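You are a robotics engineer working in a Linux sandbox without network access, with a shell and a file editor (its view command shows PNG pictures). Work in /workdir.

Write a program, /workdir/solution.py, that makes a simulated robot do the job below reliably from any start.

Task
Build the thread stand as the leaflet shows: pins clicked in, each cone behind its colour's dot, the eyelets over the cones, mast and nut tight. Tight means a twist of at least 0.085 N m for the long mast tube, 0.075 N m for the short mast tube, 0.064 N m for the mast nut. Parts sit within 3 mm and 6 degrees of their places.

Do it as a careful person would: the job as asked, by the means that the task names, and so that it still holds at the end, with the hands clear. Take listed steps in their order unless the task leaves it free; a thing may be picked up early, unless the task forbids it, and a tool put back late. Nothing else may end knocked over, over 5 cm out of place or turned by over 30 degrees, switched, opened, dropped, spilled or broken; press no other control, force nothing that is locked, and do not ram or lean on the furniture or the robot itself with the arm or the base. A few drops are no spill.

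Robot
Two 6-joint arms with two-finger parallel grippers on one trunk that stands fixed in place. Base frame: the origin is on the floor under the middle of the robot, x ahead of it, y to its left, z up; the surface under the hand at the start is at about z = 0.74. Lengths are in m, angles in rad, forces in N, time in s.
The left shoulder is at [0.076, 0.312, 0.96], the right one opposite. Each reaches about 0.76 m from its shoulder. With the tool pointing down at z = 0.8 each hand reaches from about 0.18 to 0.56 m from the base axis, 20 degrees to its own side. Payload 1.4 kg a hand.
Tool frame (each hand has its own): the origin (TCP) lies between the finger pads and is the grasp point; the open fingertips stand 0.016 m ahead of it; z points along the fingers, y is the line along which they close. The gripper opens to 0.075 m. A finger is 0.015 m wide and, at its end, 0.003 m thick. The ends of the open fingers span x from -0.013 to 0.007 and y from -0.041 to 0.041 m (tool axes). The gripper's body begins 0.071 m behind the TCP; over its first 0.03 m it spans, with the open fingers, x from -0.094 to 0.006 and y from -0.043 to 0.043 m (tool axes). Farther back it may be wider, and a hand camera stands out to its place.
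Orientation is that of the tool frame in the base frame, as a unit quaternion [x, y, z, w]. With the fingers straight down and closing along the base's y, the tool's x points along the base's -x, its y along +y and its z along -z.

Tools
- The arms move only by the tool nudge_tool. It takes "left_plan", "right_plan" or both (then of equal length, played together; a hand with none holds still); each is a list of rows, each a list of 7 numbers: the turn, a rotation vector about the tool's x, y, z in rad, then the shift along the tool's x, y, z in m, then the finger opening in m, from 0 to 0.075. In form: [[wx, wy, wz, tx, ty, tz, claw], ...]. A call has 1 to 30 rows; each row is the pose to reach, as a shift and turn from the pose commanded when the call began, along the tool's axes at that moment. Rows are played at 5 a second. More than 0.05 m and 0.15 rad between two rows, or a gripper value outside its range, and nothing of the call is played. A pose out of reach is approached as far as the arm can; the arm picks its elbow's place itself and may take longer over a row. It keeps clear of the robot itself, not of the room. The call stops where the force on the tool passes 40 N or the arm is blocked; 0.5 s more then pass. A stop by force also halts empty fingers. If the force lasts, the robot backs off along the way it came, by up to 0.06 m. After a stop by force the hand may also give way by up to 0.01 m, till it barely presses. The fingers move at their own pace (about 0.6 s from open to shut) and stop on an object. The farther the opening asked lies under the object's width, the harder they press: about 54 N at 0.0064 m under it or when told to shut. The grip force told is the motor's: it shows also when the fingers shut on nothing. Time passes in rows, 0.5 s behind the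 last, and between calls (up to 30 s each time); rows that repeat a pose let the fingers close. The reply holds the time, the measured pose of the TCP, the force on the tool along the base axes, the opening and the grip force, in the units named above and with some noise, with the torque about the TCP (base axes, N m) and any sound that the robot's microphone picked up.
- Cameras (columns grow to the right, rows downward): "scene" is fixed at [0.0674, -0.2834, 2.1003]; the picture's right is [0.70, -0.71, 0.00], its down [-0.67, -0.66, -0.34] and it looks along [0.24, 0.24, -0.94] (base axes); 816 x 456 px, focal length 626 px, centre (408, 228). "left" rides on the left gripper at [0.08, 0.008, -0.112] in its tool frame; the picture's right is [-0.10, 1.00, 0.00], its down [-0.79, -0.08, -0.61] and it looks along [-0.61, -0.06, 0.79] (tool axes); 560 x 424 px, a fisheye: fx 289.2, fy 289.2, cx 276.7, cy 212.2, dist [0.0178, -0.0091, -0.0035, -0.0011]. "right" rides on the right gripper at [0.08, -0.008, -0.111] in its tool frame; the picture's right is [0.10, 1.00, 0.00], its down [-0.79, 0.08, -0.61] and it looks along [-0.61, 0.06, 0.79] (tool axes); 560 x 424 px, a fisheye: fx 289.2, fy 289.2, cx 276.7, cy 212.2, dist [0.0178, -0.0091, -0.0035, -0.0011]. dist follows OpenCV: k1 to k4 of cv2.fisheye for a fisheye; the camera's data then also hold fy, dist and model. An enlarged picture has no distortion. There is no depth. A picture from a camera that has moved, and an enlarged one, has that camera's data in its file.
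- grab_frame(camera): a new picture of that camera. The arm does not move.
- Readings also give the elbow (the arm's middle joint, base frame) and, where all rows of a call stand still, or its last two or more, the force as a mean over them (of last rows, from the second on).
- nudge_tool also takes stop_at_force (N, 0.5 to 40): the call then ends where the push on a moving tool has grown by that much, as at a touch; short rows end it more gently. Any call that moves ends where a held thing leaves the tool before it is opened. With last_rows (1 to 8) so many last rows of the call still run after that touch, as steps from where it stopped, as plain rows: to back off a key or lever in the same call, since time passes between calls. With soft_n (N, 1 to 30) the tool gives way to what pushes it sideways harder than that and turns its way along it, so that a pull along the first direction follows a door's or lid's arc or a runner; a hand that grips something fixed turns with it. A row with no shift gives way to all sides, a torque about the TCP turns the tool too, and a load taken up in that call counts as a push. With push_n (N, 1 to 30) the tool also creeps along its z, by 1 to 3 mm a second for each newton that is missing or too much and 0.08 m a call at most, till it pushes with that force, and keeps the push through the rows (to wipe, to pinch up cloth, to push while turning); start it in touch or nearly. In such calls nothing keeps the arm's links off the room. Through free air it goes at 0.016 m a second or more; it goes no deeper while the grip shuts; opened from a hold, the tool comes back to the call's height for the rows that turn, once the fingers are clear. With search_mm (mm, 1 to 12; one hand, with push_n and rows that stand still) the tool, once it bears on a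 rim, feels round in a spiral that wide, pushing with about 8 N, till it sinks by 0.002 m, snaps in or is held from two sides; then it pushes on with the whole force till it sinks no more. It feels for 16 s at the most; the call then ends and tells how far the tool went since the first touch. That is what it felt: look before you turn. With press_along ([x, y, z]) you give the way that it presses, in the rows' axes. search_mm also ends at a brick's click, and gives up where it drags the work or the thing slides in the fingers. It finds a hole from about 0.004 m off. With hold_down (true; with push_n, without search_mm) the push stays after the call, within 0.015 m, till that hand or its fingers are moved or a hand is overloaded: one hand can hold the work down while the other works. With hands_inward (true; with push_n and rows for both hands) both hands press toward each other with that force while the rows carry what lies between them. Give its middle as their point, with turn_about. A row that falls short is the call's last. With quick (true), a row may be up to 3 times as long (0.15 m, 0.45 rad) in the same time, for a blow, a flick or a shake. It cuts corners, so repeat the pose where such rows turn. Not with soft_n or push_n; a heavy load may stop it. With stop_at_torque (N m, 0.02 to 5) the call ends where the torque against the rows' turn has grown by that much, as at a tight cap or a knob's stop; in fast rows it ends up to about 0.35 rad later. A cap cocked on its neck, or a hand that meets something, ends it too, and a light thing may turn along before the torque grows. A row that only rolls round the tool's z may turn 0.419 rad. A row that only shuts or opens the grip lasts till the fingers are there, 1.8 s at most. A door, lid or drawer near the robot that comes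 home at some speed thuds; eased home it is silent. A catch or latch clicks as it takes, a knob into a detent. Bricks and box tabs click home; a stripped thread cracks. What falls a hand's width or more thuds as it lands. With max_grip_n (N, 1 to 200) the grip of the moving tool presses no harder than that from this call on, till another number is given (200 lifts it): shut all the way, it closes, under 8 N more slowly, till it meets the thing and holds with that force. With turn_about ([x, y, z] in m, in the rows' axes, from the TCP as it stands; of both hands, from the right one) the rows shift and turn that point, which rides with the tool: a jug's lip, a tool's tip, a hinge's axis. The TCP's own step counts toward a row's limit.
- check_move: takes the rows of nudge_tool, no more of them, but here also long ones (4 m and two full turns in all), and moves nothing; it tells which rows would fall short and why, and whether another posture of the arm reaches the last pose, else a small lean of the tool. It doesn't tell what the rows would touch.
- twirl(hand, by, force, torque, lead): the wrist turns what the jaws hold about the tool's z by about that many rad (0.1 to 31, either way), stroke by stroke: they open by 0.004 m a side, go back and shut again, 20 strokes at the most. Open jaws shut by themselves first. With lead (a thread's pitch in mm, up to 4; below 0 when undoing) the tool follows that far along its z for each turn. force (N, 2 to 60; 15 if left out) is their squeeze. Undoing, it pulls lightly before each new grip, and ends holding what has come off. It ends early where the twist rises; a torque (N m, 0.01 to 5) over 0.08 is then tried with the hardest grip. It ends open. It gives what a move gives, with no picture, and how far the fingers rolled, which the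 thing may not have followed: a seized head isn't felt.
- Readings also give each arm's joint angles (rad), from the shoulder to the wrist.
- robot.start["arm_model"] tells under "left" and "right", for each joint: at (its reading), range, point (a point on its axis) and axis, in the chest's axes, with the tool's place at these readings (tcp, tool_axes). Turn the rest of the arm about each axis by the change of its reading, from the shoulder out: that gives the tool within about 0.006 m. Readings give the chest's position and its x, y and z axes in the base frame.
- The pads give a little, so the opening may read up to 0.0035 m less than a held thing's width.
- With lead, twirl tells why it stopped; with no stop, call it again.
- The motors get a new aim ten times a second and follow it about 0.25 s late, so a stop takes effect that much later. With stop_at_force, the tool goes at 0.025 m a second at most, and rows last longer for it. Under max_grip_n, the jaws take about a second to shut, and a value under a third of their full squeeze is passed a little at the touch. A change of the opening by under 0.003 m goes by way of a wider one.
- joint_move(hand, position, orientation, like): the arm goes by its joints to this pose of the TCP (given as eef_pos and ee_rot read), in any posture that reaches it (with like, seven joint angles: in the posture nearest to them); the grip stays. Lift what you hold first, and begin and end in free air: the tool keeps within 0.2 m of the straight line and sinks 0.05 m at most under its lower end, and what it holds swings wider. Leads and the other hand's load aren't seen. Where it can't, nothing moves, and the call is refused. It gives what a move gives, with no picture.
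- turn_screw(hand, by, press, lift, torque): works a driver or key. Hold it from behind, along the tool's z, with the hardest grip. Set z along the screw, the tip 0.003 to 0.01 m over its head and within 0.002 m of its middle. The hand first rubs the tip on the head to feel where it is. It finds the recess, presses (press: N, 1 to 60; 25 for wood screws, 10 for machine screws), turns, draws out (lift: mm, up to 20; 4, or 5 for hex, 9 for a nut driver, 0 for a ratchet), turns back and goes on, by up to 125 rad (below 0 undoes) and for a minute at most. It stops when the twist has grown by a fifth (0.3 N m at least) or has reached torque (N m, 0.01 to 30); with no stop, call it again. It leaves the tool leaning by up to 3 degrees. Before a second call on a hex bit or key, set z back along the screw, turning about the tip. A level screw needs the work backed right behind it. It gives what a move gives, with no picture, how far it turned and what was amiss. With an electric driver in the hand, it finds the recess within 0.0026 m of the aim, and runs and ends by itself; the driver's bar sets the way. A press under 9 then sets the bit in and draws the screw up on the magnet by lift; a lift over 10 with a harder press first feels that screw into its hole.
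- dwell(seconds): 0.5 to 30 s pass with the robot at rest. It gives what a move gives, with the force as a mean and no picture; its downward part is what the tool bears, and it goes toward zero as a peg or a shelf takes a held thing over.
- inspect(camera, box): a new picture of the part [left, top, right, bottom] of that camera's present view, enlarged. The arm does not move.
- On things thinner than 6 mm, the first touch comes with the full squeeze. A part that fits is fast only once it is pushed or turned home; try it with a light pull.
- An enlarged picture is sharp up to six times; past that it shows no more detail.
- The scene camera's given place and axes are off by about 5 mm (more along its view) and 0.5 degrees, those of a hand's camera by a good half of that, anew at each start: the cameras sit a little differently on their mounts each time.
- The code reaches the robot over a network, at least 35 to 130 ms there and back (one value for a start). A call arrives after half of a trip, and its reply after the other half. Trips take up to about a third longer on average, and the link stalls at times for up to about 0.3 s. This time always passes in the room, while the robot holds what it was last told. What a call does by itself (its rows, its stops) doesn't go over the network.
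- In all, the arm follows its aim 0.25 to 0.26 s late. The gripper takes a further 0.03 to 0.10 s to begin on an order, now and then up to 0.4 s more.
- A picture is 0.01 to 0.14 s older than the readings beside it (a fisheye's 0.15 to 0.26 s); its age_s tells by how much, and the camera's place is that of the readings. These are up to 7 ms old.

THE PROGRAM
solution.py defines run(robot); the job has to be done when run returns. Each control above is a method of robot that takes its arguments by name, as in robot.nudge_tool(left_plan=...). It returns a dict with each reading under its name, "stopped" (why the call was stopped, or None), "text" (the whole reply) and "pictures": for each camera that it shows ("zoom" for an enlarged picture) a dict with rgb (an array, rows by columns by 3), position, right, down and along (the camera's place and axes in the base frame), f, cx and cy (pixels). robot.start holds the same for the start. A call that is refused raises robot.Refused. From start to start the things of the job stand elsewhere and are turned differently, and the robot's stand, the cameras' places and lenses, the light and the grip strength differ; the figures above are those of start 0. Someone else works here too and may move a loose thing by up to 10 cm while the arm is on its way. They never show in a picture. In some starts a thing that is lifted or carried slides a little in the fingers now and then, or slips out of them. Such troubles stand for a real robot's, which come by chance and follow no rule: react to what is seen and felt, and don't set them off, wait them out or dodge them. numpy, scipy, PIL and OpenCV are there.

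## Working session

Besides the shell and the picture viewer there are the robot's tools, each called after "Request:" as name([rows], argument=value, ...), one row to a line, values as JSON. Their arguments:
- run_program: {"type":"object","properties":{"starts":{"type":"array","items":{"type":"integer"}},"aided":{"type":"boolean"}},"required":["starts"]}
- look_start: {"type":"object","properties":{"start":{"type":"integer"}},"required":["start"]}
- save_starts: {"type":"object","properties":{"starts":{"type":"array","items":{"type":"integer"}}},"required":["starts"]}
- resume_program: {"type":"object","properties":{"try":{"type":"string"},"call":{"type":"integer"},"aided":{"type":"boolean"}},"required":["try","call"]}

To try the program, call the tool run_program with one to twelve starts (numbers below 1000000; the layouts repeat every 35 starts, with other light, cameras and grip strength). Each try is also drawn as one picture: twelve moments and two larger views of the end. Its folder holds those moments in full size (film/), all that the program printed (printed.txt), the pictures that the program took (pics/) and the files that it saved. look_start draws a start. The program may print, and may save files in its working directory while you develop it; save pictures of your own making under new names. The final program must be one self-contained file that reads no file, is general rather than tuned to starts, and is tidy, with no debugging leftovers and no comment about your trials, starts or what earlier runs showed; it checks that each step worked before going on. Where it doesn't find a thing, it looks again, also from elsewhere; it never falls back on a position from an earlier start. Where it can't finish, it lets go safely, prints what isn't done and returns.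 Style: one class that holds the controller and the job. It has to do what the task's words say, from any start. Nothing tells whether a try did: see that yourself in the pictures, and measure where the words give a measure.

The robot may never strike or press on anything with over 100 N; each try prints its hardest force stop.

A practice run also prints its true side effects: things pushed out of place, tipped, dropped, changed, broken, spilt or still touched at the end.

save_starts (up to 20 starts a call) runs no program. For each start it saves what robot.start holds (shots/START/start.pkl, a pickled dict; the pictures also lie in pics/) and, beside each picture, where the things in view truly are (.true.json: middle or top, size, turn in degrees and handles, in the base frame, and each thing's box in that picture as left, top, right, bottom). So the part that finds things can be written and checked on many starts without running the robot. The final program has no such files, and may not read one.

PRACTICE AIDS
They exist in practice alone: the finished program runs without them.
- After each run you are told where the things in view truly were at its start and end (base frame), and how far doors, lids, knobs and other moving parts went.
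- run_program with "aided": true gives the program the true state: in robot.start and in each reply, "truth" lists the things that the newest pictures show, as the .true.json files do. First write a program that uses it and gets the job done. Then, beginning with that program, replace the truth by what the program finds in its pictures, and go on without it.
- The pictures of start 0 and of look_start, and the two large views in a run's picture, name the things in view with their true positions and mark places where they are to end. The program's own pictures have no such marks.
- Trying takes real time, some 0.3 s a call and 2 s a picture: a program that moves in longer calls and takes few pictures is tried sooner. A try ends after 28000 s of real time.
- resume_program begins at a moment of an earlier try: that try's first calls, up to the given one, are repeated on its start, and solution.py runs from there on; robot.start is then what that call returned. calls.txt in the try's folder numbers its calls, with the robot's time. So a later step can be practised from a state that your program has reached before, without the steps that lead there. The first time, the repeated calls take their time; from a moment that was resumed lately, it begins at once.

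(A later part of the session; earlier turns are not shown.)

```bash
cd /workdir; cat src/c_shapes.py
```

```text
# ---------------------------------------------------------------- shapes (given in mm, kept in m)

def turned(profile, at=(0, 0)):
    """A convex piece turned about z from (height, radius) pairs: its corners, finely and coarsely."""
    def corners(count, swell):
        angles = np.arange(count) * 2 * np.pi / count
        return np.array([[at[0] + swell * r * np.cos(a), at[1] + swell * r * np.sin(a), z] for z, r in profile for a in angles])
    ends = (profile[0], profile[-1])
    fine, slope = corners(40, 1.0), (ends[1][1] - ends[0][1]) / (ends[1][0] - ends[0][0])
    bulge = max(r - ends[0][1] - slope * (z - ends[0][0]) for z, r in profile)
    profile = [(z, r + bulge) for z, r in ends]
    return fine, corners(12, 1.02)


def block(xs, ys, zs):
    return (np.array(list(itertools.product(xs, ys, zs)), float),) * 2


def blade(profile, angle):
    """A thin upright plate through the z axis, from (height, radius) pairs."""
    return (np.array([(x, y, z) for z, r in profile for x in (-r, r) for y in (-0.8, 0.8)]) @ about(2, angle),) * 2


def faces_of(corners):
    """The planes that bound a convex piece, always fourteen of them."""
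    planes = ConvexHull(np.asarray(corners, float) / 1000).equations
    return np.resize(planes[np.unique(planes.round(4) + 0.0, axis=0, return_index=True)[1]], (14, 4))


def shape_of(*pieces, **more):
    """A shape's solid pieces, and points along its edges with the two faces that meet there."""
    edges = []
    for number, (corners, _) in enumerate(pieces):
        hull = ConvexHull(corners / 1000)
        for a, neighbours in enumerate(hull.neighbors):
            for b in neighbours[neighbours > a]:
                one, two = hull.equations[[a, b], :3]
                if one @ two < 0.9999:
                    start, end = hull.points[np.intersect1d(hull.simplices[a], hull.simplices[b])]
                    count = max(1, round(np.linalg.norm(end - start) / 0.002))
                    edges += [[*start + (end - start) * (k + 0.5) / count, *unit(end - start), *one, *two, number,
                               np.linalg.norm(end - start) / count] for k in range(count)]
    edges, corners = np.array(edges), np.vstack([piece[0] for piece in pieces]) / 1000
    cloud = edges[np.unique(np.rint(edges[:, :3] / 0.006), axis=0, return_index=True)[1], :3]
    return Record(cloud=cloud, points=edges[:, :3], along=edges[:, 3:6], faces=(edges[:, 6:9], edges[:, 9:12]), piece=edges[:, 12].astype(int),
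                  lengths=edges[:, 13], solids=np.array([faces_of(piece[1]) for piece in pieces]), corners=corners,
                  pieces=[piece[1] / 1000 for piece in pieces],
                  middle=(corners.min(axis=0) + corners.max(axis=0)) / 2, span=np.ptp(corners, axis=0), height=corners[:, 2].max(), **more)


def round_hull(*profile):
    """What a round part's silhouette is made from: its two widest rings, and how much it tapers."""
    (low, wide), (high, narrow) = profile
    rings = [(1.017 * r * np.cos(a), 1.017 * r * np.sin(a), z) for z, r in profile for a in np.arange(12) * np.pi / 6]
    return {'hull': np.array(rings) / 1000, 'taper': np.arctan2(wide - narrow, high - low)}


EYELETS = HOLES + [-0.045, 0, 0.007]
SHAPES = {
    'stud': shape_of(turned([(0, 5), (13, 5), (14, 4)]), shade=0),
    'rest': shape_of(turned([(0, 11), (16, 11)]), shade=0),
    'long tube': shape_of(turned([(0, 8.4), (115, 8.4)]), turned([(115, 3.8), (125.7, 3.8), (127, 2.8)]),
                          shade=0, shaft=(0.115, 0.0084), taper=0.0),
    'short tube': shape_of(turned([(0, 7), (80, 7)]), turned([(80, 2.8), (102.7, 2.8), (104, 2)]),
                           shade=0, shaft=(0.08, 0.007), taper=0.0),
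    'pin': shape_of(turned([(0, 2.8), (1.2, 4), (11, 4)]), turned([(11, 7.5), (14, 7.5)]), turned([(14, 4), (95.2, 4), (97, 2.2)]),
                    shade=0, shaft=(0.095, 0.004), taper=0.043),
    'holder': shape_of(turned([(0, 19), (2, 19)]), *(blade([(2, 18.8), (33.7, 15)], k * np.pi / 4) for k in range(4)),
                       shade=1, finned=True, bores=(0.0045, 0.0045), **round_hull((0, 19), (34, 14.4))),
    'cone': shape_of(turned([(0, 22), (6, 22)]), turned([(6, 25), (9, 26), (87, 18.5), (90, 16.5)]),
                     turned([(90, 12), (100, 11)]), shade=0, bores=(0.0195, 0.009), **round_hull((7, 26), (88, 18))),
    'nut': shape_of(turned([(0, 10), (2, 12), (13, 12), (14, 11)]), shade=1, bores=(0.003, 0.003), **round_hull((0.5, 11.8), (13.7, 11.8))),
    'arm': shape_of(turned([(0, 9), (14, 9)]), block((-6, 6), (-108, -6), (3, 11)), block((-6, 6), (6, 108), (3, 11)),
                    *(turned([(5.5, 6), (8.5, 6)], at) for at in EYELETS[:, :2] * 1000), shade=0),
}
STUD = np.array([0.045, 0.0, 0.0])


def solids_at(solids, frame):
    normals = solids[..., :3] @ frame[:3, :3].T
    return np.concatenate([normals, solids[..., 3:] - normals @ frame[:3, 3:]], axis=-1)


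def outside(solids, points):
    """How far points lie outside the nearest of some solids (negative: inside)."""
    heights = solids[..., :3] @ points.reshape(-1, 3).T + solids[..., 3:]
    return heights.max(axis=1).min(axis=0).reshape(points.shape[:-1])


BOARD, TABLE = -0.018, -0.029
BENCH = shape_of(block((-190, 110), (-320, 320), (-29, -18)), block((-48, 58), (-136, 136), (-18, 0)))
GROUND = np.vstack([BENCH.solids, [faces_of(block((-900, 900), (-900, 900), (-200, -29))[0])]])
WALL = faces_of(block((-900, 900), (630, 900), (-200, 900))[0])
ANY_LEAFLET = np.array([(x + z / 2, y, z) for x in (150, 500) for y in (-330, 320) for z in (-29, 260)])
LEAFLET = np.array([(x, y, z) for x, z in ((-5, 0), (152, 260), (200, 260), (200, 0)) for y in (-220, 220)], float)
UNSEEN = faces_of(block((-240, 200), (-600, 600), (-200, 113))[0])
TRUNK = shape_of(block((-300, 165), (-450, 450), (800, 862)), *(turned([(862, 42), (1000, 42)], (60, y)) for y in (-300, 300)), shade=1)
TRUNK.lengths[TRUNK.points[:, 0] < 0.1649] = 0


def ground_at(places):
    """The height of the plate, the board or the table under some places."""
    x, y = np.asarray(places)[..., 0], np.abs(np.asarray(places)[..., 1])
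    return np.where((np.abs(x - 0.005) < 0.053) & (y < 0.136), 0, np.where((np.abs(x + 0.04) < 0.15) & (y < 0.32), BOARD, TABLE))


def table_cells(step, middle=(0, 0), radius=1.0):
    """A grid of places on the ground, over the part of the table that the hands work on."""
    places = np.mgrid[-0.23:0.171:step, -0.44:0.481:step].reshape(2, -1).T
    places = places[np.linalg.norm(places - middle[:2], axis=1) < radius]
    return np.c_[places, ground_at(places)]


def wedge(*sections):
    """The corners of a piece of a finger, from sections given as (z, back edge, thickness)."""
    return np.array([(x, y, z) for z, back, thick in sections for x in (7, back) for y in (0, thick)], float)


FINGER = [wedge((16, -7, 3.5), (-15, -30, 10)), wedge((-15, -30, 10), (-35, -64, 28)), wedge((-35, -64, 28), (-45, -92, 30), (-56, -92, 30))]
BODY = [block(*spans)[0] for spans in (((-94, 7), (-48, 48), (-55, -90)), ((-74, -14), (-30, 30), (-90, -200)),
                                       ((-14, 70), (-12, 12), (-112, -135)), ((66, 100), (-22, 22), (-104, -140)))]
FINGERTIPS = shape_of(*[((wedge((17, -6.4, 2.3), (-14, -29.5, 8.2)).clip(None, [6, 99, 99]) + [-1, 38.5, 0]) * [1, sign, 1],) * 2
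                        for sign in (1, -1)], shade=1)
FINGERTIPS.lengths[FINGERTIPS.points[:, 2] < -0.0135] = 0


HAND_BALLS = np.array([(0, 0, -5, 45), (-20, 22, -55, 40), (-20, -22, -55, 40), (-65, 22, -60, 40), (-65, -22, -60, 40),
                       (-44, 0, -120, 35), (-44, 0, -160, 35), (20, 0, -123, 20), (50, 0, -123, 20), (83, 0, -122, 25)]) / 1000


@functools.lru_cache(maxsize=None)
def gripper_at(gap_mm):
    pieces = [(piece + [0, gap_mm / 2, 0]) * [1, sign, 1] for piece in FINGER for sign in (1, -1)] + BODY
    return Record(solids=np.array([faces_of(piece) for piece in pieces]), corners=np.vstack(pieces) / 1000)


def gripper(gap):
    """The fingers and the gripper's body in the tool's frame, as solids and as their corners."""
    return gripper_at(int(round(gap * 1000)))


def blocked(solids, eye, points, swell, through=1.0):
    """Which solids stand between the eye and each point (through above 1: also behind it)."""
    start = solids[..., :3] @ eye + solids[..., 3] - swell
    rate = np.einsum('skd,nd->nsk', solids[..., :3], points - eye)
    cross = -start / np.where(np.abs(rate) < 1e-9, 1e-9, rate)
    enter = np.where(rate <= -1e-9, cross, 0).max(axis=2)
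    return enter < np.minimum(np.where(rate > -1e-9, cross, through).min(axis=2), through)


def unhidden(lens, camera, solids):
    """A mask of the pixels that see past some solids."""
    height, width = lens.rgb.shape[:2]
    pixels = np.mgrid[1.5:height:4, 1.5:width:4][::-1].transpose(1, 2, 0)
    hidden = blocked(solids, camera[:3, 3], carry(camera, local_rays(lens, pixels.reshape(-1, 2))), 0.003).any(axis=1)
    mask = in_picture(lens, pixels, 5) & ~hidden.reshape(pixels.shape[:2])
    return cv2.resize(np.float32(mask), (width, height), interpolation=cv2.INTER_NEAREST)


# ---------------------------------------------------------------- fitting outlines to pictures

def outline(shape, frame, view, screens):
    """A shape's outline where the view shows it: points, pixels, and the outward direction there."""
    eye = carry(inverse(frame), view.pose[:3, 3])
    sight = eye - shape.points
    keep = np.flatnonzero(((sight * shape.faces[0]).sum(axis=1) > 0) != ((sight * shape.faces[1]).sum(axis=1) > 0))
    own = blocked(shape.solids, eye, shape.points[keep], 0.0003, 3.0)
    own[np.arange(len(keep)), shape.piece[keep]] = False
    keep = keep[~own.any(axis=1)]
    points = carry(frame, shape.points[keep])
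    pixels = project(view, points)
    along = project(view, points + 0.001 * shape.along[keep] @ frame[:3, :3].T) - pixels
    outward = project(view, points + 0.001 * (shape.faces[0] + shape.faces[1])[keep] @ frame[:3, :3].T) - pixels
    normals = unit(along[:, ::-1] * [1, -1])
    normals *= np.sign((normals * outward).sum(axis=1, keepdims=True))
    scale = view.f / np.linalg.norm(sight[keep], axis=1)
    weights = np.minimum(np.linalg.norm(along, axis=1) * shape.lengths[keep] * 1000 / np.maximum(3, 0.002 * scale), 1)
    shown = in_picture(view, pixels, 6) & ((points - view.pose[:3, 3]) @ view.pose[:3, 2] > 0.02)
    if hasattr(view, 'free'):
        shown &= sample(view.free, pixels[None])[0] > 0.99
    if len(screens) and shown.any():
        shown[shown] = ~blocked(screens, view.pose[:3, 3], points[shown], 0.0012, 0.985).any(axis=1)
    return Record(points=points[shown], pixels=pixels[shown], normals=normals[shown], weights=weights[shown], scale=scale[shown])


def edge_strength(view, pixels, normals, reach, shade):
    """How much of an edge lies at each half pixel along the normals, from 0 to 1.
    With shade 1 only edges that grow brighter outward count."""
    offsets = np.arange(-2 * reach - 2, 2 * reach + 3) / 2
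    line = pixels[:, None] + normals[:, None] * offsets[:, None]
    side = normals[:, None, ::-1] * [1, -1]
    strip = np.log(sum(sample(view.rgb, line + k * side) for k in (-1, 0, 1)) / 3 + 25)
    slope = gaussian_filter1d(strip, 1.6 if view.bend is not None else 2.4, axis=1, order=1, mode='nearest')[:, 2:-2] * 2
    size = np.sqrt((slope ** 2).mean(axis=2) + 3 * slope.var(axis=2))
    if shade:
        size *= slope.mean(axis=2) * shade > 0
    ridge = np.maximum(size - gaussian_filter1d(size, 3, axis=1, mode='nearest'), 0)
    return ridge / (0.008 + cv2.dilate(ridge, np.ones((1, 9), np.uint8))) * np.tanh(size / (0.12 if shade else 0.05)) ** 0.5


def best_shift(strength, slopes, weights, search):
    """The parameters (in units of their spreads) that lay most outline points on edges.
    slopes tells by how many pixels each of them moves each point along its normal."""
    rows, half = np.arange(len(strength)), strength.shape[1] // 2
    offsets = (np.arange(strength.shape[1]) - half) / 2
    count, starts = slopes.shape[1], np.zeros((1, slopes.shape[1]))
    if search:
        spread = np.linalg.norm(slopes, axis=1).mean()
        wide = cv2.dilate(strength, np.ones((1, 2 * int(1 + spread / 4) + 1), np.uint8))
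        tries = np.random.default_rng(0).normal(size=(3000, count)) * np.linspace(0.2, 1.3, 3000)[:, None]
        cells = np.clip(np.rint(2 * tries @ slopes.T).astype(int) + half, 0, 2 * half)
        order = np.argsort(0.5 * (tries ** 2).sum(axis=1) - wide[rows, cells] @ weights)
        for shift in tries[order[:60]]:
            if len(starts) < 7 and np.abs((starts - shift) @ slopes.T).mean(axis=1).min() > 1 + spread / 6:
                starts = np.vstack([starts, shift])
    best = None
    for shift in starts:
        for width in (3, 2, 1.5, 1, 1, 0.8, 0.8) if search else (1.5, 1, 1, 0.8, 0.8, 0.8):
            due = slopes @ shift
            pull = strength * np.exp(-0.5 * ((offsets - due[:, None]) / width) ** 2)
            mass = pull.sum(axis=1) + 1e-9
            trust = weights * mass / (mass + 0.7)
            grip = slopes.T @ (slopes * trust[:, None]) / width ** 2 + np.eye(count)
            target = due + 1.4 * (pull @ offsets / mass - due)
            shift = np.linalg.solve(grip, slopes.T @ (trust * target) / width ** 2)
        hits = (strength * (np.abs(offsets - (slopes @ shift)[:, None]) < 0.8)).max(axis=1)
        score = hits @ weights - 0.5 * shift @ shift
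        if best is None or score > best.score:
            best = Record(shift=shift, score=score, share=hits @ weights / weights.sum(), grip=grip)
    return best


def fit_outline(shape, frame, sights, moves):
    moves = np.array(moves, float)
    best = Record(frame=frame, share=0.0, seen=0.0, score=0.0)
    for search in (True, False):
        middle, parts = carry(frame, shape.middle), []
        for view, screens in sights:
            line = outline(shape, frame, view, screens)
            if line.weights.sum() > 3:
                moved = line.points + 0.01 * (moves[:, None, :3] + np.cross(moves[:, None, 3:], line.points - middle))
                line.slopes = (100 * (project(view, moved) - line.pixels) * line.normals).sum(axis=2).T
                parts.append((view, line))
        if not parts:
            return best
        slopes = np.vstack([np.c_[line.slopes, np.outer(line.scale * (0.0005 if shape.shade else 0.0002), np.eye(len(parts))[k])]
                            for k, (_, line) in enumerate(parts)])
        reach = int(np.clip(2.5 * np.linalg.norm(slopes, axis=1).max(), 6, 70)) if search else 6
        strength = np.vstack([edge_strength(view, line.pixels, line.normals, reach, shape.shade) for view, line in parts])
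        weights = np.concatenate([line.weights for _, line in parts])
        best = best_shift(strength, slopes, weights, search)
        step = best.shift[:len(moves)] @ moves
        frame = pose(middle + step[:3], spin(step[3:])) @ pose(-middle) @ frame
        best.frame, best.seen = frame, weights.sum()
    return best


def fit_shape(shape, frame, sights, moves):
    """Fits a shape's pose to views. sights holds (view, solids that may hide it); moves holds the ways
    the pose may be off, each a shift and a turn about the shape's middle of a likely size.
    Gives the pose, the share of the outline that lies on edges, and how much outline was seen."""
    if not hasattr(shape, 'finned'):
        return fit_outline(shape, frame, sights, moves)
    fit = max((fit_outline(shape, frame @ pose(turn=about(2, angle)), sights, [*moves, [0, 0, 0, *0.06 * frame[:3, 2]]])
               for angle in np.arange(5) * 9 * DEG), key=lambda one: one.score)
    fit.frame = pointed(frame, fit.frame[:3, 3], fit.frame[:3, 2])
    return fit


def fit_either(shape, frame, sights, usual, wide):
    """Fits a shape's pose within the usual moves, unless it fits clearly better within wider ones."""
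    fits = [fit_shape(shape, frame, sights, moves) for moves in (usual, wide)]
    return fits[int(fits[1].share > fits[0].share + 0.1)]


def redirected(view, seen, due):
    """A view turned a little, so that what it shows at one point comes to lie at another."""
    eye = view.pose[:3, 3]
    return Record(**{**vars(view), 'pose': pose(eye, spin(np.cross(unit(seen - eye), unit(due - eye))) @ view.pose[:3, :3])})


def fit_views(shape, frame, sights, moves):
    """Fits a shape's pose to views that need not quite agree: they are first turned to meet at its middle."""
    fits, middle = [fit_shape(shape, frame, [sight], moves) for sight in sights], carry(frame, shape.middle)
    if len(fits) < 2:
        return fits[0] if fits else Record(frame=frame, share=0.0, seen=0.0)
    seen = np.array([carry(fit.frame, shape.middle) for fit in fits])
    ways = unit(seen - [view.pose[:3, 3] for view, _ in sights])
    grips = np.array([(np.eye(3) - np.outer(way, way)) * fit.share ** 3 for way, fit in zip(ways, fits)])
    step = np.linalg.solve(grips.sum(axis=0) + 0.005 * np.eye(3), np.einsum('nij,nj->i', grips, seen - middle))
    sights = [(redirected(view, point, middle + step), screens) for (view, screens), point in zip(sights, seen)]
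    return fit_shape(shape, shifted(frame, step), sights, np.array(moves) * [0.3, 0.3, 0.3, 1, 1, 1])


def slides(*sizes):
    return [[*np.eye(3)[k] * size, 0, 0, 0] for k, size in enumerate(sizes) if size]


def tilts(*sizes):
    return [[0, 0, 0, *np.eye(3)[k] * size] for k, size in enumerate(sizes) if size]
```

```bash
cd /workdir; cat src/d_finding.py src/e_kit.py
```

```text
# ---------------------------------------------------------------- finding parts in pictures

HUES = {'yellow': (0.22, -1.15), 'green': (-0.55, -0.48), 'red': (1.15, 0.0), 'blue': (-0.47, 0.36)}


def layer(view, name):
    """A map of a view: its lightness, its glints, the run of its edges, its dark things or those of a colour."""
    if name not in view.maps:
        light = np.log(cv2.GaussianBlur(np.float32(view.rgb), (0, 0), 0.7) + 12)
        hue = light[..., ::2] - light[..., 1:2]
        if name == 'light':
            value = light.mean(axis=2)
        elif name == 'glint':
            specks = cv2.morphologyEx(light.mean(axis=2), cv2.MORPH_TOPHAT, cv2.getStructuringElement(cv2.MORPH_ELLIPSE, (9, 9)))
            value = cv2.GaussianBlur(cv2.dilate(np.tanh(specks / 0.2), np.ones((3, 3), np.uint8)), (0, 0), 1.0)
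        elif name == 'grain':
            down, right = np.gradient(light, axis=(0, 1))
            moments = np.stack([right ** 2 - down ** 2, 2 * right * down, right ** 2 + down ** 2], axis=2).mean(axis=3)
            moments = cv2.GaussianBlur(moments, (0, 0), 1.2)
            value = moments[..., :2] / (moments[..., 2:] + 0.012 ** 2)
        elif name == 'dark':
            value = -2 * light.max(axis=2) - 3 * np.maximum(np.linalg.norm(hue, axis=2) - 0.25, 0)
        else:
            share = hue @ [1, 1j] / complex(*HUES[name])
            value = np.clip(2.5 * (share.real - 1.5 * np.abs(share.imag)) - 0.5, 0, 1)
        view.maps[name] = np.float32(value)
    return view.maps[name]


def without(view, pieces, before=None):
    """A view with some convex pieces, given by their corners, left out of what it shows; or only those before a point."""
    free, eye = np.ones_like(view.free), view.pose[:3, 3]
    for corners in pieces:
        corners = corners[(corners - eye) @ view.pose[:3, 2] > 0.01]
        if len(corners) > 2 and (before is None or np.linalg.norm((corners.mean(axis=0) - eye)[:2]) < np.linalg.norm((before - eye)[:2])):
            cv2.fillConvexPoly(free, cv2.convexHull(np.int32(np.rint(project(view, corners)))), 0)
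    return Record(**{**vars(view), 'free': view.free * cv2.erode(free, np.ones((3, 3), np.uint8))})


def shown(view, points):
    """Whether a view shows these points near enough to tell anything about them."""
    sight = points - view.pose[:3, 3]
    free = sample(view.free, project(view, points).reshape(-1, 1, 2)).reshape(points.shape[:-1])
    return (free > 0.99) & (np.linalg.norm(sight, axis=-1) < view.reach) & (sight @ view.pose[:3, 2] > 0.04)


def nearest_views(views, point, most):
    return sorted((view for view in views if shown(view, point[None])[0]), key=lambda view: np.linalg.norm(view.pose[:3, 3] - point))[:most]


def pooled(views, points, measure):
    """The mean of a measure over the views that show each point. What only one view speaks for counts little."""
    values, weights = np.zeros((2, len(views) + 1, len(points)))
    for k, view in enumerate(views):
        rows = np.flatnonzero(shown(view, points))
        if len(rows):
            values[k, rows], weights[k, rows] = measure(view, rows)
            weights[k] *= np.minimum(0.3 / np.linalg.norm(points - view.pose[:3, 3], axis=1), 1.5)
    weights[(values * weights).argmax(axis=0), np.arange(len(points))] *= 0.3
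    return (values * weights).sum(axis=0) / (weights.sum(axis=0) + 0.3)


def circle(count, radius=1.0):
    angles = np.arange(count) * 2 * np.pi / count
    return radius * np.c_[np.cos(angles), np.sin(angles), 0 * angles]


def peaks(points, votes, spacing, least, most):
    """The numbers of the points with most votes, each some way off the ones before."""
    found, votes = [], votes.copy()
    while len(found) < most and votes.max(initial=0) > least:
        found.append(int(np.argmax(votes)))
        votes[np.linalg.norm(points - points[found[-1]], axis=1) < spacing] = 0
    return found


def blob_votes(views, name, points, inner, outer):
    """How much each point looks like the middle of a dark or coloured blob whose size lies between two radii."""
    def measure(view, rows):
        middle = project(view, points[rows])[:, None]
        scale = view.f / np.linalg.norm(points[rows] - view.pose[:3, 3], axis=1)[:, None, None]
        within = sample(layer(view, name), middle + scale * circle(6, inner)[:, :2]).mean(axis=1)
        round_it = np.sort(sample(layer(view, name), middle + scale * circle(12, outer)[:, :2]), axis=1)[:, 7]
        return np.clip(within - round_it, 0, 1), 1
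    return pooled(views, points, measure)


def rod_scores(shape, frames, views):
    """How well the two sides of a rod's shaft and the glint of its tip show, for each of many poses."""
    lines = carry(frames, np.linspace(0.017, shape.shaft[0] - 0.004, 7)[:, None] * UP)
    tips = carry(frames, (shape.height - 0.002) * UP)

    def sides(view, rows):
        pixels = project(view, lines[rows])
        run = pixels[:, -1] - pixels[:, 0]
        normal = unit(run[:, ::-1] * [1, -1])
        half = (shape.shaft[1] * view.f / np.linalg.norm(lines[rows] - view.pose[:3, 3], axis=2))[..., None] * normal[:, None]
        double = np.c_[normal[:, 0] ** 2 - normal[:, 1] ** 2, 2 * normal[:, 0] * normal[:, 1]][:, None]
        one, two = ((sample(layer(view, 'grain'), pixels + sign * half) * double).sum(axis=2) for sign in (1, -1))
        free = sample(view.free, pixels)
        value = ((0.25 * (one + two) + 0.5 * np.minimum(one, two)) * free).sum(axis=1) / (free.sum(axis=1) + 1e-6)
        return np.maximum(value, 0), free.mean(axis=1) * np.minimum(np.linalg.norm(run, axis=1) / 30, 1)

    def tip(view, rows):
        return sample(layer(view, 'glint'), project(view, tips[rows, None]))[:, 0], 1

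    return np.sqrt(pooled(views, lines[:, 3], sides) * pooled(views, tips, tip))


def silhouette_scores(shape, name, frames, views):
    """How well a round shape's silhouette parts something dark or coloured from the ground, for each of many poses."""
    corners = carry(frames, shape.hull)

    def measure(view, rows):
        pixels = project(view, corners[rows])
        hull = np.take_along_axis(pixels, (pixels @ circle(16)[:, :2].T).argmax(axis=1)[..., None], axis=1)
        sides = np.roll(hull, -1, axis=1) - hull
        rim = np.concatenate([hull + share * sides for share in (0.25, 0.75)], axis=1)
        outward = np.tile(unit(sides[..., ::-1] * [1, -1]), (1, 2, 1))
        step = np.clip(0.0018 * view.f / np.linalg.norm(corners[rows, 0] - view.pose[:3, 3], axis=1), 1.6, 4)[:, None, None]
        beyond, within, deep = (sample(layer(view, name), places) for places in (
            rim + step * outward, rim - step * outward, 0.5 * (rim + pixels.mean(axis=1, keepdims=True))))
        lengths = np.tile(np.linalg.norm(sides, axis=2), (1, 2))
        weights = lengths * sample(view.free, rim + step * outward)
        value = 0.6 * np.tanh(1.5 * (within - beyond)) + 0.4 * np.tanh(1.5 * (deep - beyond))
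        return (value * weights).sum(axis=1) / (weights.sum(axis=1) + 1e-6), weights.sum(axis=1) / lengths.sum(axis=1)
    return pooled(views, carry(frames, shape.middle), measure)


def bore_scores(shape, frames, views):
    """How well the dark bore shows in the end that faces the camera, for each of many poses."""
    def measure(view, rows):
        facing = (unit(view.pose[:3, 3] - frames[rows, :3, 3]) * frames[rows, :3, 2]).sum(axis=1)
        low, high = (np.vstack([circle(4, 0.4 * radius), circle(8, radius + 0.0014)]) + height * UP
                     for radius, height in zip(shape.bores, (0, shape.height)))
        points = np.where(facing[:, None, None] > 0, carry(frames[rows], high), carry(frames[rows], low))
        light = sample(layer(view, 'light'), project(view, points))
        return np.tanh((np.sort(light[:, 4:], axis=1)[:, :5].mean(axis=1) - light[:, :4].mean(axis=1)) / 0.25), facing ** 2
    return pooled(views, carry(frames, shape.middle), measure)


def resting(shape, places, axes):
    """Poses of a round shape that touches the ground, its middle over some places and its axis along some ways."""
    places, axes = np.broadcast_arrays(places, unit(axes))
    across = unit(np.cross([0.01, 1, 0.013], axes))
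    turns = np.stack([across, np.cross(axes, across), axes], axis=-1)
    frames = pose(places - turns @ shape.middle, turns)
    points = carry(frames, np.vstack([shape.cloud[::2], *shape.pieces]))
    return shifted(frames, (ground_at(points) - points[..., 2]).max(axis=-1)[..., None] * UP)


def settled(shape, frame):
    """A measured pose of a stubby part, brought to rest on the ground; upright where it leans only a little on level ground."""
    if not hasattr(shape, 'hull'):
        return frame
    level = np.ptp(ground_at(carry(frame, shape.hull))) == 0
    rest = resting(shape, carry(frame, shape.middle), UP if level and frame[2, 2] > 0.97 else frame[:3, 2])
    return rest if level else shifted(frame, UP * np.clip(rest[2, 3] - frame[2, 3], -0.003, 0.003))


def improve(shape, score, place, axis, spread, lean):
    """Improves a resting pose by trying ever smaller changes of its place and of its axis."""
    random = np.random.default_rng(0)
    best = np.r_[place, axis]
    for size in (1, 0.6, 0.35, 0.2):
        tries = best + size * random.normal(size=(150, 6)) * [spread, spread, 0, lean, lean, lean]
        best = tries[np.argsort(score(resting(shape, tries[:, :3], tries[:, 3:])))[-6:]].mean(axis=0)
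    frame = resting(shape, best[:3], best[3:])
    return Record(frame=frame, score=score(frame[None])[0])


def blob_poses(shape, name, views, place):
    """The likely poses of a dark or coloured round part near a place. Any but the upright one has to fit clearly better."""
    def score(frames):
        return 0.75 * silhouette_scores(shape, name, frames, views) + 0.25 * bore_scores(shape, frames, views)

    standing = improve(shape, score, place, UP, 0.006, 0)
    places = carry(standing.frame, shape.middle) + np.random.default_rng(0).normal(size=(40, 3)) * 0.004
    axes = np.vstack([circle(count, np.sin(tilt)) + np.cos(tilt) * UP
                      for tilt, count in ((0.3, 8), (0.55, 8), (np.pi / 2 + shape.taper, 20), (np.pi, int(shape.taper > 0)))])
    scores = score(resting(shape, places, axes[:, None]).reshape(-1, 4, 4)).reshape(len(axes), -1)
    others = [improve(shape, score, places[scores[k].argmax()], axes[k], 0.002, 0.1) for k in peaks(axes, scores.max(axis=1), 0.45, 0, 4)]
    level = np.ptp(ground_at(carry(standing.frame, shape.hull))) == 0
    return [standing] + [Record(frame=one.frame, score=one.score - 0.03) for one in others if one.frame[2, 2] < 0.98 or not level]


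def find_blobs(kind, name, views, cells, known, most):
    """The likeliest poses of cones of a colour, or of dark holders or nuts."""
    shape = SHAPES[kind]
    radius, points = shape.corners[:, 0].max(), cells + 0.4 * shape.height * UP
    votes = blob_votes([without(view, known) for view in views], name, points, 0.35 * radius, max(1.5 * radius, 0.6 * shape.height))
    return [one for k in peaks(points, votes, 1.8 * radius, 0.3, most)
            for one in blob_poses(shape, name, [without(view, known, points[k]) for view in nearest_views(views, points[k], 8)], points[k])]


def find_rods(kind, views, cells, known, most):
    """The likeliest poses of standing pins or tubes."""
    shape, found = SHAPES[kind], []
    for k in peaks(cells, rod_scores(shape, pose(cells), [without(view, known) for view in views]), 0.012, 0.2, most):
        near = [without(view, known, cells[k]) for view in nearest_views(views, cells[k] + shape.middle, 8)]
        rod = improve(shape, lambda frames: rod_scores(shape, frames, near), cells[k], UP, 0.003, 0)
        fit = fit_shape(shape, rod.frame, [(view, []) for view in near], slides(0.0015, 0.0015, 0.001) + tilts(0.015, 0.015))
        found.append(Record(frame=fit.frame, score=0.9 * np.sqrt(rod.score * fit.share)))
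    return found


def find_arm(views, cells, known):
    """The likeliest poses of the guide arm, from the colours of its eyelets and the outline of its bar."""
    views, points, found = [without(view, known) for view in views], cells[cells[:, 2] < 0] + 0.015 * UP, []
    spots_of = [points[peaks(points, blob_votes(views, colour, points, 0.004, 0.012), 0.02, 0.05, 4)] for colour in COLOURS]
    for a, b in itertools.combinations(range(4), 2):
        for one, two in itertools.product(spots_of[a], spots_of[b]):
            scale = complex(*(two - one)[:2]) / complex(*(EYELETS[b] - EYELETS[a])[:2])
            turn = about(2, np.angle(scale))
            frame = pose((one + two - turn @ (EYELETS[a] + EYELETS[b])) / 2, turn)
            if abs(abs(scale) - 1) < 0.1 and all(max(np.divide(apart(frame, old.frame), (0.008, 0.1))) > 1 for old in found):
                fit = fit_shape(SHAPES['arm'], frame, [(view, []) for view in nearest_views(views, frame[:3, 3], 5)],
                                slides(0.003, 0.003, 0.005) + tilts(0, 0, 0.04))
                found.append(Record(frame=fit.frame, score=fit.share))
    return found


def find_leaflet(views):
    """The pose of the leaflet's lower edge, from the line of shadow under it; None where that does not show."""
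    xs, ys = np.arange(0.1, 0.3, 0.002), np.arange(-0.42, 0.42, 0.004)
    points = np.stack(np.meshgrid(xs, ys, [TABLE]), axis=-1).reshape(-1, 3)

    def measure(view, rows):
        light = sample(layer(view, 'light'), project(view, points[rows, None] + np.outer([0, -0.009, 0.006], [1, 0, 0])))
        return np.clip((light[:, 1:].min(axis=1) - light[:, 0]) / 0.06, 0, 1), 1

    shadow = np.float32(pooled(views, points, measure)).reshape(len(ys), len(xs))
    x, y, turn = np.mgrid[0.13:0.23:0.003, -0.16:0.16:0.008, -0.3:0.3:0.015].reshape(3, -1)
    frames = pose(np.c_[x, y, np.full(len(x), TABLE)], about(2, turn))
    edges = (carry(frames, np.outer(np.linspace(-0.21, 0.21, 50), [0, 1, 0]))[..., :2] - [xs[0], ys[0]]) / [0.002, 0.004]
    scores = np.concatenate([sample(shadow, some).mean(axis=1) for some in np.array_split(edges, 4)])
    return frames[scores.argmax()] if scores.max() > 0.25 else None


# ---------------------------------------------------------------- the kit

KIT = [('cone', colour) for colour in COLOURS] + [(kind, None) for kind in 4 * ['holder'] + ['nut', 'arm', 'long tube', 'short tube'] + 4 * ['pin']]
HOVER, STAND_OFF, LIFT, REST_DEPTH = 0.02, 0.05, 0.035, 0.014
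PECKS = np.vstack([np.zeros(3), circle(6, 0.0018), circle(12, 0.0035)])
SURE, LIKELY, FAINT = 0.6, 0.5, 0.3
TIGHT, STROKE_STEP = 0.13, 7.5 * DEG
LEANS = (-60, -45, -25, 0, 15, 30, 38, 45, 52, 60, 67, 75, 90, 112, 135)


def grasps_of(holds, leans, headings=range(0, 360, 10)):
    """Tool poses in a part's frame: a row for each hold and lean, a column for each heading."""
    rows = np.array([(height / 1000, ahead / 1000, lean * DEG) for height, ahead in holds for lean in leans])
    return pose(rows[:, None, :1] * UP, leaning(np.array(headings) * DEG, rows[:, 2:])) @ pose(-rows[:, None, 1:2] * UP)


def handling(holds, width, opening, squeeze, stands=False, early=(0,), rests=(), headings=range(0, 360, 10), leans=LEANS, thread=None):
    """How a kind of part is handled; lengths in mm, forces in N.
    holds: the heights where it may be pinched, each with how far ahead of the pads' middle; width: what the fingers then span.
    stands: whether it may be stood on the table. early: how far above its seat it may be let go.
    rests: where blocks stand under it on the board."""
    costs = np.array([[0.6 * rank + abs(lean * DEG - 0.75)] for rank in range(len(holds)) for lean in leans])
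    return Record(grasps=grasps_of(holds, leans, headings), costs=costs, hold=np.array(holds[0]) / 1000, width=width / 1000,
                  opening=opening / 1000, squeeze=squeeze, stands=stands, early=np.array(early) / 1000, rests=np.array(rests) / 1000, thread=thread)


def thread(run, turns, squeeze):
    """run: how far (mm) a part is drawn in by its thread, in about so many turns. The squeeze (N) limits the twist
    that it is given; the mast is made tighter than the nut, lest the nut turn it."""
    return Record(run=run / 1000, turns=turns, squeeze=squeeze)


HANDLING = {
    'cone': handling([(78, 0)], 39, 58, 30, stands=True),
    'holder': handling([(21, 4), (25, 9)], 33, 54, 30, stands=True, early=(0, 15, 30)),
    'nut': handling([(14, 8), (10, 12)], 24, 40, 25, stands=True, thread=thread(6, 6.3, 24)),
    'arm': handling([(11, 8)], 18, 36, 40, rests=[(0, -70), (0, 70)], headings=(77, 83, 90, 97, 103, 257, 263, 270, 277, 283),
                    leans=(0, 15, 30, 38, 45, 49, 52, 54)),
    'pin': handling([(80, 0), (84, 12)], 8, 30, 200, rests=[(0, 0)]),
    'long tube': handling([(100, 0), (90, 10)], 17, 40, 200, rests=[(0, 0)], thread=thread(4, 3, 46)),
    'short tube': handling([(68, 0), (64, 10)], 14, 36, 200, rests=[(0, 0)], thread=thread(4, 3, 50)),
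}
PINCHES = grasps_of([(0, 5), (0, 9)], range(-133, 134, 4))


def errand(kind, place, depth, guide, colour=None):
    """A step of the leaflet: a part goes to a place, depth (mm) below the mouth where it meets its guide (None: a hole)."""
    return Record(kind=kind, colour=colour, seat=pose(place), depth=depth / 1000, guide=guide, name=' '.join(filter(None, (colour, kind))))


ERRANDS = ([errand('long tube', STUD, 14, 'stud'), errand('short tube', STUD + 0.115 * UP, 12, 'long tube')]
           + [errand('pin', hole - 0.011 * UP, 11, None) for hole in HOLES[::-1]]
           + [errand('holder', hole + 0.003 * UP, 83, 'pin') for hole in HOLES[::-1]]
           + [errand('cone', hole, 86, 'holder', colour) for hole, colour in zip(HOLES[::-1], COLOURS[::-1])]
           + [errand('arm', STUD + 0.195 * UP, 24, 'short tube'), errand('nut', STUD + 0.209 * UP, 10, 'short tube')])


def lies(frame):
    return abs(frame[2, 2]) < 0.5


def sways(part, frame, size):
    """The ways in which a part may be turned from a pose, as far as they show."""
    return tilts(size, size, 2 * size * (part.kind == 'arm' or lies(frame)))


def levelled(frame):
    """A round part's frame turned about its own axis until its y is level."""
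    across = unit(np.cross(UP, frame[:3, 2])) if abs(frame[2, 2]) < 0.99 else unit(np.cross(frame[:3, 2], [1, 0, 0]))
    return pose(frame[:3, 3], np.stack([np.cross(across, frame[:3, 2]), across, frame[:3, 2]], axis=1))
```

```bash
cd /workdir; sed -n 1,300p src/m_class.py
```

```text
# ---------------------------------------------------------------- the arm's errors and bulk

FIT_SPREAD = np.r_[np.array([8, 1, 1, 3, 2, 2]) * DEG, [0.06] * 3, [0.0015] * 3, [0.35 * DEG] * 3, [0.012] * 3]
STIFFNESS = np.array([200, 200, 200, 12, 12, 12])
LINK_RADIUS, FAR = 0.045, 0.03
TABLE_HEIGHT = 0.74


def true_frames(arm, q, fit):
    """Where the tool and the camera truly are at these read joint angles, by a fit of the arm's errors."""
    tool = shifted(arm.root, fit[6:9]) @ forward(arm.links, q + joint_errors(arm, q, fit)) @ pose(fit[9:12])
    return tool, tool @ pose(turn=spin(fit[12:15])) @ arm.eye


def joint_errors(arm, q, fit):
    """Fixed offsets, and sag that grows with each pitch joint's lever to the hand's weight."""
    tool, chain = forward(arm.links, q, joints=True)
    lever = (chain[..., 3:, :] + 0.06 * tool[..., None, :3, 2] - chain[..., :3, :])[..., :2]
    errors = np.zeros(np.shape(q)) + fit[:6]
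    errors[..., 1:4] += (0.015 + fit[15:18]) * (lever[..., 0] * np.cos(q[..., :1]) + lever[..., 1] * np.sin(q[..., :1]))
    return errors


def fit_errors(arm):
    """The arm's errors that best explain all its sightings of the plate's marks.
    The pattern within a picture counts for more than its place, which the joints' play blurs."""
    q = np.array([s.q for s in arm.sightings])
    owner = np.concatenate([[k] * len(s.points) for k, s in enumerate(arm.sightings)])
    points, seen = (np.vstack([getattr(s, name) for s in arm.sightings]) for name in ('points', 'rays'))
    weights = (np.eye(len(owner)) - 0.82 * (owner[:, None] == owner) / np.bincount(owner)[owner]) / 0.001

    def misses(scaled):
        cameras = true_frames(arm, q, scaled * FIT_SPREAD)[1][owner]
        due = unit(np.einsum('nij,ni->nj', cameras[:, :3, :3], points - cameras[:, :3, 3]))
        return np.r_[(weights @ (due - seen)).ravel(), scaled]

    return least_squares(misses, arm.fit / FIT_SPREAD, loss='soft_l1', f_scale=3, max_nfev=25).x * FIT_SPREAD


def information(arm, q):
    """What a sighting of the plate's marks from each of some postures tells about the arm's errors."""
    seen = np.array([unit(carry(inverse(true_frames(arm, q, arm.fit + step * FIT_SPREAD)[1]), MARKS)) for step in 1e-3 * np.eye(19, 18)])
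    slopes = (seen[:18] - seen[18]).reshape(18, len(q), 3 * len(MARKS)) / (1e-3 * 0.004)
    return np.einsum('anm,bnm->nab', slopes, slopes)


def pushing(arm, q, point, force):
    """The angles that the soft joints have to aim at, for a point on the tool to push straight down with a force."""
    heights = carry(forward(arm.links, q + 1e-4 * np.eye(7, 6)), point)[:, 2]
    return q - force * (heights[:6] - heights[6]) / 1e-4 / STIFFNESS


def base_of(arm):
    """The robot's base frame, by where an arm's shoulder turns out to be."""
    return swung(shifted(arm.root, arm.fit[6:9]), carry(arm.root, arm.links.foot) + arm.fit[6:9], arm.fit[0])


def link_balls(arm, q):
    """Points along the arm from the elbow to the wrist."""
    chain = carry(arm.root, forward(arm.links, q, joints=True)[1]) + arm.fit[6:9]
    mix = np.array([[0.5, 0.5, 0, 0], [0, 1, 0, 0], [0, 0.75, 0.25, 0], [0, 0.5, 0.5, 0], [0, 0.25, 0.75, 0], [0, 0, 1, 0], [0, 0, 0, 1]])
    return mix @ chain


# ---------------------------------------------------------------- the controller and the job

class ThreadStandBuilder:

    def __init__(self, robot):
        self.robot = robot
        self.reply = start = robot.start
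        chest = pose(start['chest position'], np.array(start['chest axes']).T)
        self.arms = {}
        for side in SIDES:
            model, lens = start['arm_model'][side], view_of(start['pictures'][side])
            tool = chest @ pose(model['tcp'], Rotation.from_matrix(np.array(model['tool_axes']).T).as_matrix())
            mount = inverse(tool) @ lens.told
            self.arms[side] = Record(links=links_of(start, side), root=pose([-0.4, 0, TABLE - TABLE_HEIGHT]), fit=np.zeros(18),
                                     sightings=[], lens=lens, mount=mount, eye=mount, eye_shifts=[], masks={},
                                     aim=tool, trim=np.zeros(3), opening=OPEN, held=None, barred=[])
        self.plate, self.base = np.eye(4), None
        self.stud = Record(kind='stud', colour=None, frame=pose(STUD), seat=pose(STUD))
        self.parts = [self.stud] + [Record(kind=kind, colour=colour, frame=None, seat=None, home=None, doubted=None) for kind, colour in KIT]
        self.fixtures = [BENCH.cloud]
        self.leaflet = ANY_LEAFLET / 1000
        self.searching = True
        self.clicks = 0
        self.slipped = False

    # ------------------------------------------------------------ readings

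    def call(self, name, **arguments):
        reply = getattr(self.robot, name)(**arguments)
        if 'left_eef_pos' in reply:
            self.reply = reply
        self.clicks += any(sound in str(reply.get('heard')) for sound in ('snap', 'click'))
        self.slipped |= 'left the tool' in str(reply.get('stopped'))
        return reply

    def read(self, side):
        return pose(self.reply[side + '_eef_pos'], Rotation.from_quat(self.reply[side + '_ee_rot']).as_matrix())

    def gap(self, side):
        return self.reply[side + '_finger_gap']

    def to_true(self, side, read):
        arm = self.arms[side]
        return true_frames(arm, backward(arm.links, read)[0], arm.fit)[0]

    def joints_for(self, side, tool):
        """The joint angles to be read where the tool truly has these poses, and the room to their limits."""
        arm = self.arms[side]
        q, room = backward(arm.links, inverse(shifted(arm.root, arm.fit[6:9])) @ tool @ pose(-arm.fit[9:12]))
        q = q - joint_errors(arm, q, arm.fit)
        return q, np.minimum(room, np.minimum(q - arm.links.limits[:, 0], arm.links.limits[:, 1] - q).min(axis=-1))

    def tool(self, side):
        return self.to_true(side, self.read(side))

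    def aim(self, side):
        """Where a hand's present command is meant to bring it."""
        return shifted(self.to_true(side, self.arms[side].aim), -self.arms[side].trim)

    def frame_of(self, part):
        for side, arm in self.arms.items():
            if arm.held is part:
                return self.tool(side) @ part.grip
        return part.frame if part.seat is None else self.plate @ part.seat

    def known(self, skip=()):
        """The shape and pose of each part whose place is known."""
        return [(SHAPES[part.kind], self.frame_of(part)) for part in self.parts
                if part.frame is not None and not any(part is one for one in skip)]

    # ------------------------------------------------------------ moving

    def commands(self, side, poses):
        """The poses to ask for, so that the tool comes to these true ones."""
        arm = self.arms[side]
        return forward(arm.links, self.joints_for(side, shifted(np.reshape(poses, (-1, 4, 4)), arm.trim))[0])

    def rows(self, side, commands, opening):
        steps = inverse(self.arms[side].aim) @ np.array(commands)
        return np.c_[spin_of(steps[:, :3, :3]), steps[:, :3, 3], np.full(len(steps), opening)]

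    def play(self, side, poses, opening=None, pace=0.2, **options):
        """Takes the tool through true poses with the fingers at one opening. True if nothing stopped it.
        pace is the most that one of the big joints may turn in a row."""
        arm = self.arms[side]
        arm.opening = arm.opening if opening is None else opening
        rows = []
        for ends in itertools.pairwise([arm.aim, *self.commands(side, poses)]):
            (distance, angle), swing = apart(*ends), np.ptp(backward(arm.links, np.array(ends))[0][:, :4], axis=0).max()
            count = max(1, int(np.ceil(max(distance / 0.049, angle / 0.147, min(swing, 1) / pace))))
            rows.extend(between(*ends, np.arange(1, count + 1) / count))
        while rows:
            plan = self.rows(side, rows[:30], arm.opening)
            count = int(np.argmax(np.r_[np.linalg.norm(plan[:, :3], axis=1), 9] > 2.8))
            reply = self.call('nudge_tool', **{side + '_plan': plan[:count].tolist()}, **options)
            arm.aim, rows = rows[count - 1], rows[count:]
            distance, angle = apart(arm.aim, self.read(side))
            if reply['stopped'] or ('out of reach' in reply['text'] and (distance > 0.005 or angle > 2 * DEG)):
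                arm.aim = self.read(side)
                return False
        return True

    def make_up(self, side, tool, gains):
        """Trims the coming commands by a share of what the soft joints have left over, at the fingers or at the foot of what they hold."""
        arm = self.arms[side]
        point = arm.held.grip[:3, 3] if arm.held else np.zeros(3)
        miss = carry(tool, point) - carry(self.tool(side), point)
        arm.trim = np.clip(arm.trim + gains * miss.clip(-0.008, 0.008), -0.015, 0.015)
        return np.linalg.norm(miss)

    def steer(self, side, tool, gains=0.7):
        """Goes to a pose near by and comes to rest there. Gives how far off it is."""
        return self.make_up(side, tool, gains) if self.play(side, [tool] * 2) else np.inf

    def close_in(self, side, tool, stand_off):
        """Brings the open fingers along their length to a pose. True if nothing was in their way."""
        trim = self.arms[side].trim
        for step, back in enumerate((*np.arange(stand_off - 0.008, 0.002, -0.009), 0, 0, 0)):
            miss = self.steer(side, tool @ pose(-back * UP))
            if miss > (0.007 if step > 1 else 0.02):
                self.arms[side].trim = trim
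                return False
            if back == 0 and miss < 0.001:
                break
        return True

    # ------------------------------------------------------------ keeping clear

    def surroundings(self, side, skip=(), alone=False):
        """What a hand has to keep clear of, as balls and big solids; alone leaves the other arm out."""
        arm, other = self.arms[side], self.arms[OTHER[side]]
        clouds = self.fixtures + [carry(frame, shape.cloud) for shape, frame in self.known([arm.held, *skip])]
        balls = [np.pad(np.vstack(clouds), ((0, 0), (0, 1)))]
        if not alone:
            links = link_balls(other, backward(other.links, other.aim)[0])
            balls += [np.c_[carry(self.aim(OTHER[side]), HAND_BALLS[:, :3]), HAND_BALLS[:, 3] + 0.03],
                      np.c_[links, np.full(len(links), LINK_RADIUS + 0.02)]]
        solids = [*GROUND, WALL, faces_of(1000 * self.leaflet), *self.trunk(side)]
        solids += [UNSEEN] * self.searching
        return Record(centres=np.vstack(balls)[:, :3].T.copy(), radii=np.vstack(balls)[:, 3], few=np.vstack([balls[0][::19], *balls[1:]]),
                      solids=np.array(solids))

    def trunk(self, side):
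        return solids_at(TRUNK.solids, base_of(self.arms[side]) if self.base is None else self.base)

    def clearance(self, side, tools, gap, around, load=None):
        """How near the arm comes to anything at each of these poses, up to FAR; load is a held part."""
        solids, corners = gripper(gap).solids, gripper(gap).corners
        if load:
            solids = np.vstack([solids, solids_at(SHAPES[load.kind].solids, load.grip)])
            corners = np.vstack([corners, carry(load.grip, SHAPES[load.kind].cloud[::3])])
        low, high = corners.min(axis=0)[:, None] - FAR, corners.max(axis=0)[:, None] + FAR
        links = link_balls(self.arms[side], self.joints_for(side, tools)[0])
        rooms = np.minimum(outside(around.solids, carry(tools, corners)).min(axis=1) + 0.003,
                           (cdist(links.reshape(-1, 3), around.few[:, :3]) - around.few[:, 3]).reshape(len(tools), -1).min(axis=1) - LINK_RADIUS)
        for k in np.flatnonzero(rooms > -0.002):
            local = tools[k, :3, :3].T @ (around.centres - tools[k, :3, 3:])
            near = np.maximum(low - local, local - high).max(axis=0) < around.radii
            rooms[k] = min(rooms[k], (outside(solids, local[:, near].T) - around.radii[near]).min(initial=FAR))
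        return np.minimum(rooms, FAR)

    def way_to(self, side, goal, gap):
        """Poses that lead through free air to a goal, round whatever is in the way; None if there are none."""
        arm = self.arms[side]
        around, load = self.surroundings(side), arm.held
        ends = np.array([self.aim(side), goal])
        first, last = self.joints_for(side, ends)[0]
        tight = self.clearance(side, ends, gap, around, load) - 0.002

        def poses(q):
            return true_frames(arm, q, arm.fit)[0]

        def leg(a, b, step):
            distance, angle = apart(*poses(np.array([a, b])))
            count = int(max(distance / 0.045, angle / 0.135, np.abs(b - a).max() / 0.16) / step) + 1
            return poses(np.linspace(a, b, count + 1)[1:])

        def free(a, b):
            tools = leg(a, b, 0.35)
            away = np.linalg.norm(tools[:, None, :3, 3] - ends[:, :3, 3], axis=2)
            needed = np.minimum((np.minimum(tight, 0.012) + 0.15 * away).min(axis=1), 0.022)
            return all((self.clearance(side, tools[k::5], gap, around, load) >= needed[k::5]).all() for k in range(min(5, len(tools))))

        def vias(end, count):
            shifts = [up * UP - back * end[:3, 2] for up in (0, 0.03, 0.06, 0.1, 0.15, 0.22) for back in (0, 0.05, 0.1)]
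            tools = [shifted(end, np.array(shifts[1:]))]
            if count:
                random = np.random.default_rng(1)
                places = end[:3, 3] + random.normal([-0.05, 0, 0.1], [0.07, 0.1, 0.06], (count, 3))
                tools.append(pose(places, spin(random.normal(0, 0.4, (count, 3))) @ end[:3, :3]))
            q, room = self.joints_for(side, np.vstack(tools))
            return list(q[room > 0.02])

        for count in (0, 30, 150):
            outs, ins, known = [first] + vias(ends[0], count), [last] + vias(ends[1], count), {}
            ways = sorted(itertools.product(range(len(outs)), range(len(ins))), key=lambda way: sum(
                np.abs(b - a).max() + 0.1 * np.any(a != b) for a, b in itertools.pairwise([first, outs[way[0]], ins[way[1]], last])))
            for i, j in ways:
                legs = ((('out', i), first, outs[i]), ((i, j), outs[i], ins[j]), (('in', j), ins[j], last))
                legs = [(key, a, b) for key, a, b in legs if np.any(a != b)]
                if all(known[key] if key in known else known.setdefault(key, free(a, b)) for key, a, b in legs[::2] + legs[1:2]):
                    return [tool for _, a, b in legs for tool in (*leg(a, b, 1), poses(b))] or [goal]
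                if len(known) > 400:
                    break
        return None

    def travel(self, side, goal, opening=None):
        """Takes the hand through free air to a pose. True if it got there."""
        way = self.way_to(side, goal, max(self.gap(side), opening or 0))
        arrived = way is not None and self.play(side, way, opening)
        if arrived:
            self.make_up(side, goal, 0.4)
        return arrived

    def park(self, side, opening=None):
        """Takes a hand out of the way, high up on its own side."""
        rest = self.to_true(side, pose([0.27, 0.37 * SIGN[side], 1.04], leaning(0.2 * SIGN[side], 0.2)))
        for _ in range(4):
            if apart(self.aim(side), rest)[0] < 0.02 or self.travel(side, rest, opening):
                return
            self.play(side, shifted(self.tool(side), 0.025 * UP))
        raise RuntimeError('the %s hand could not get out of the way' % side)

    # ------------------------------------------------------------ looking

    def place_view(self, view):
        arm = self.arms[view.side]
        view.tool, view.pose = true_frames(arm, view.q, arm.fit)
        if view.bend is not None:
            view.free = view.past_hand * unhidden(view, view.pose, self.trunk(view.side))
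        return view

    def take(self, side, box=None):
        """A picture from a hand's camera, whole or enlarged, with the pose that it was truly taken from."""
```

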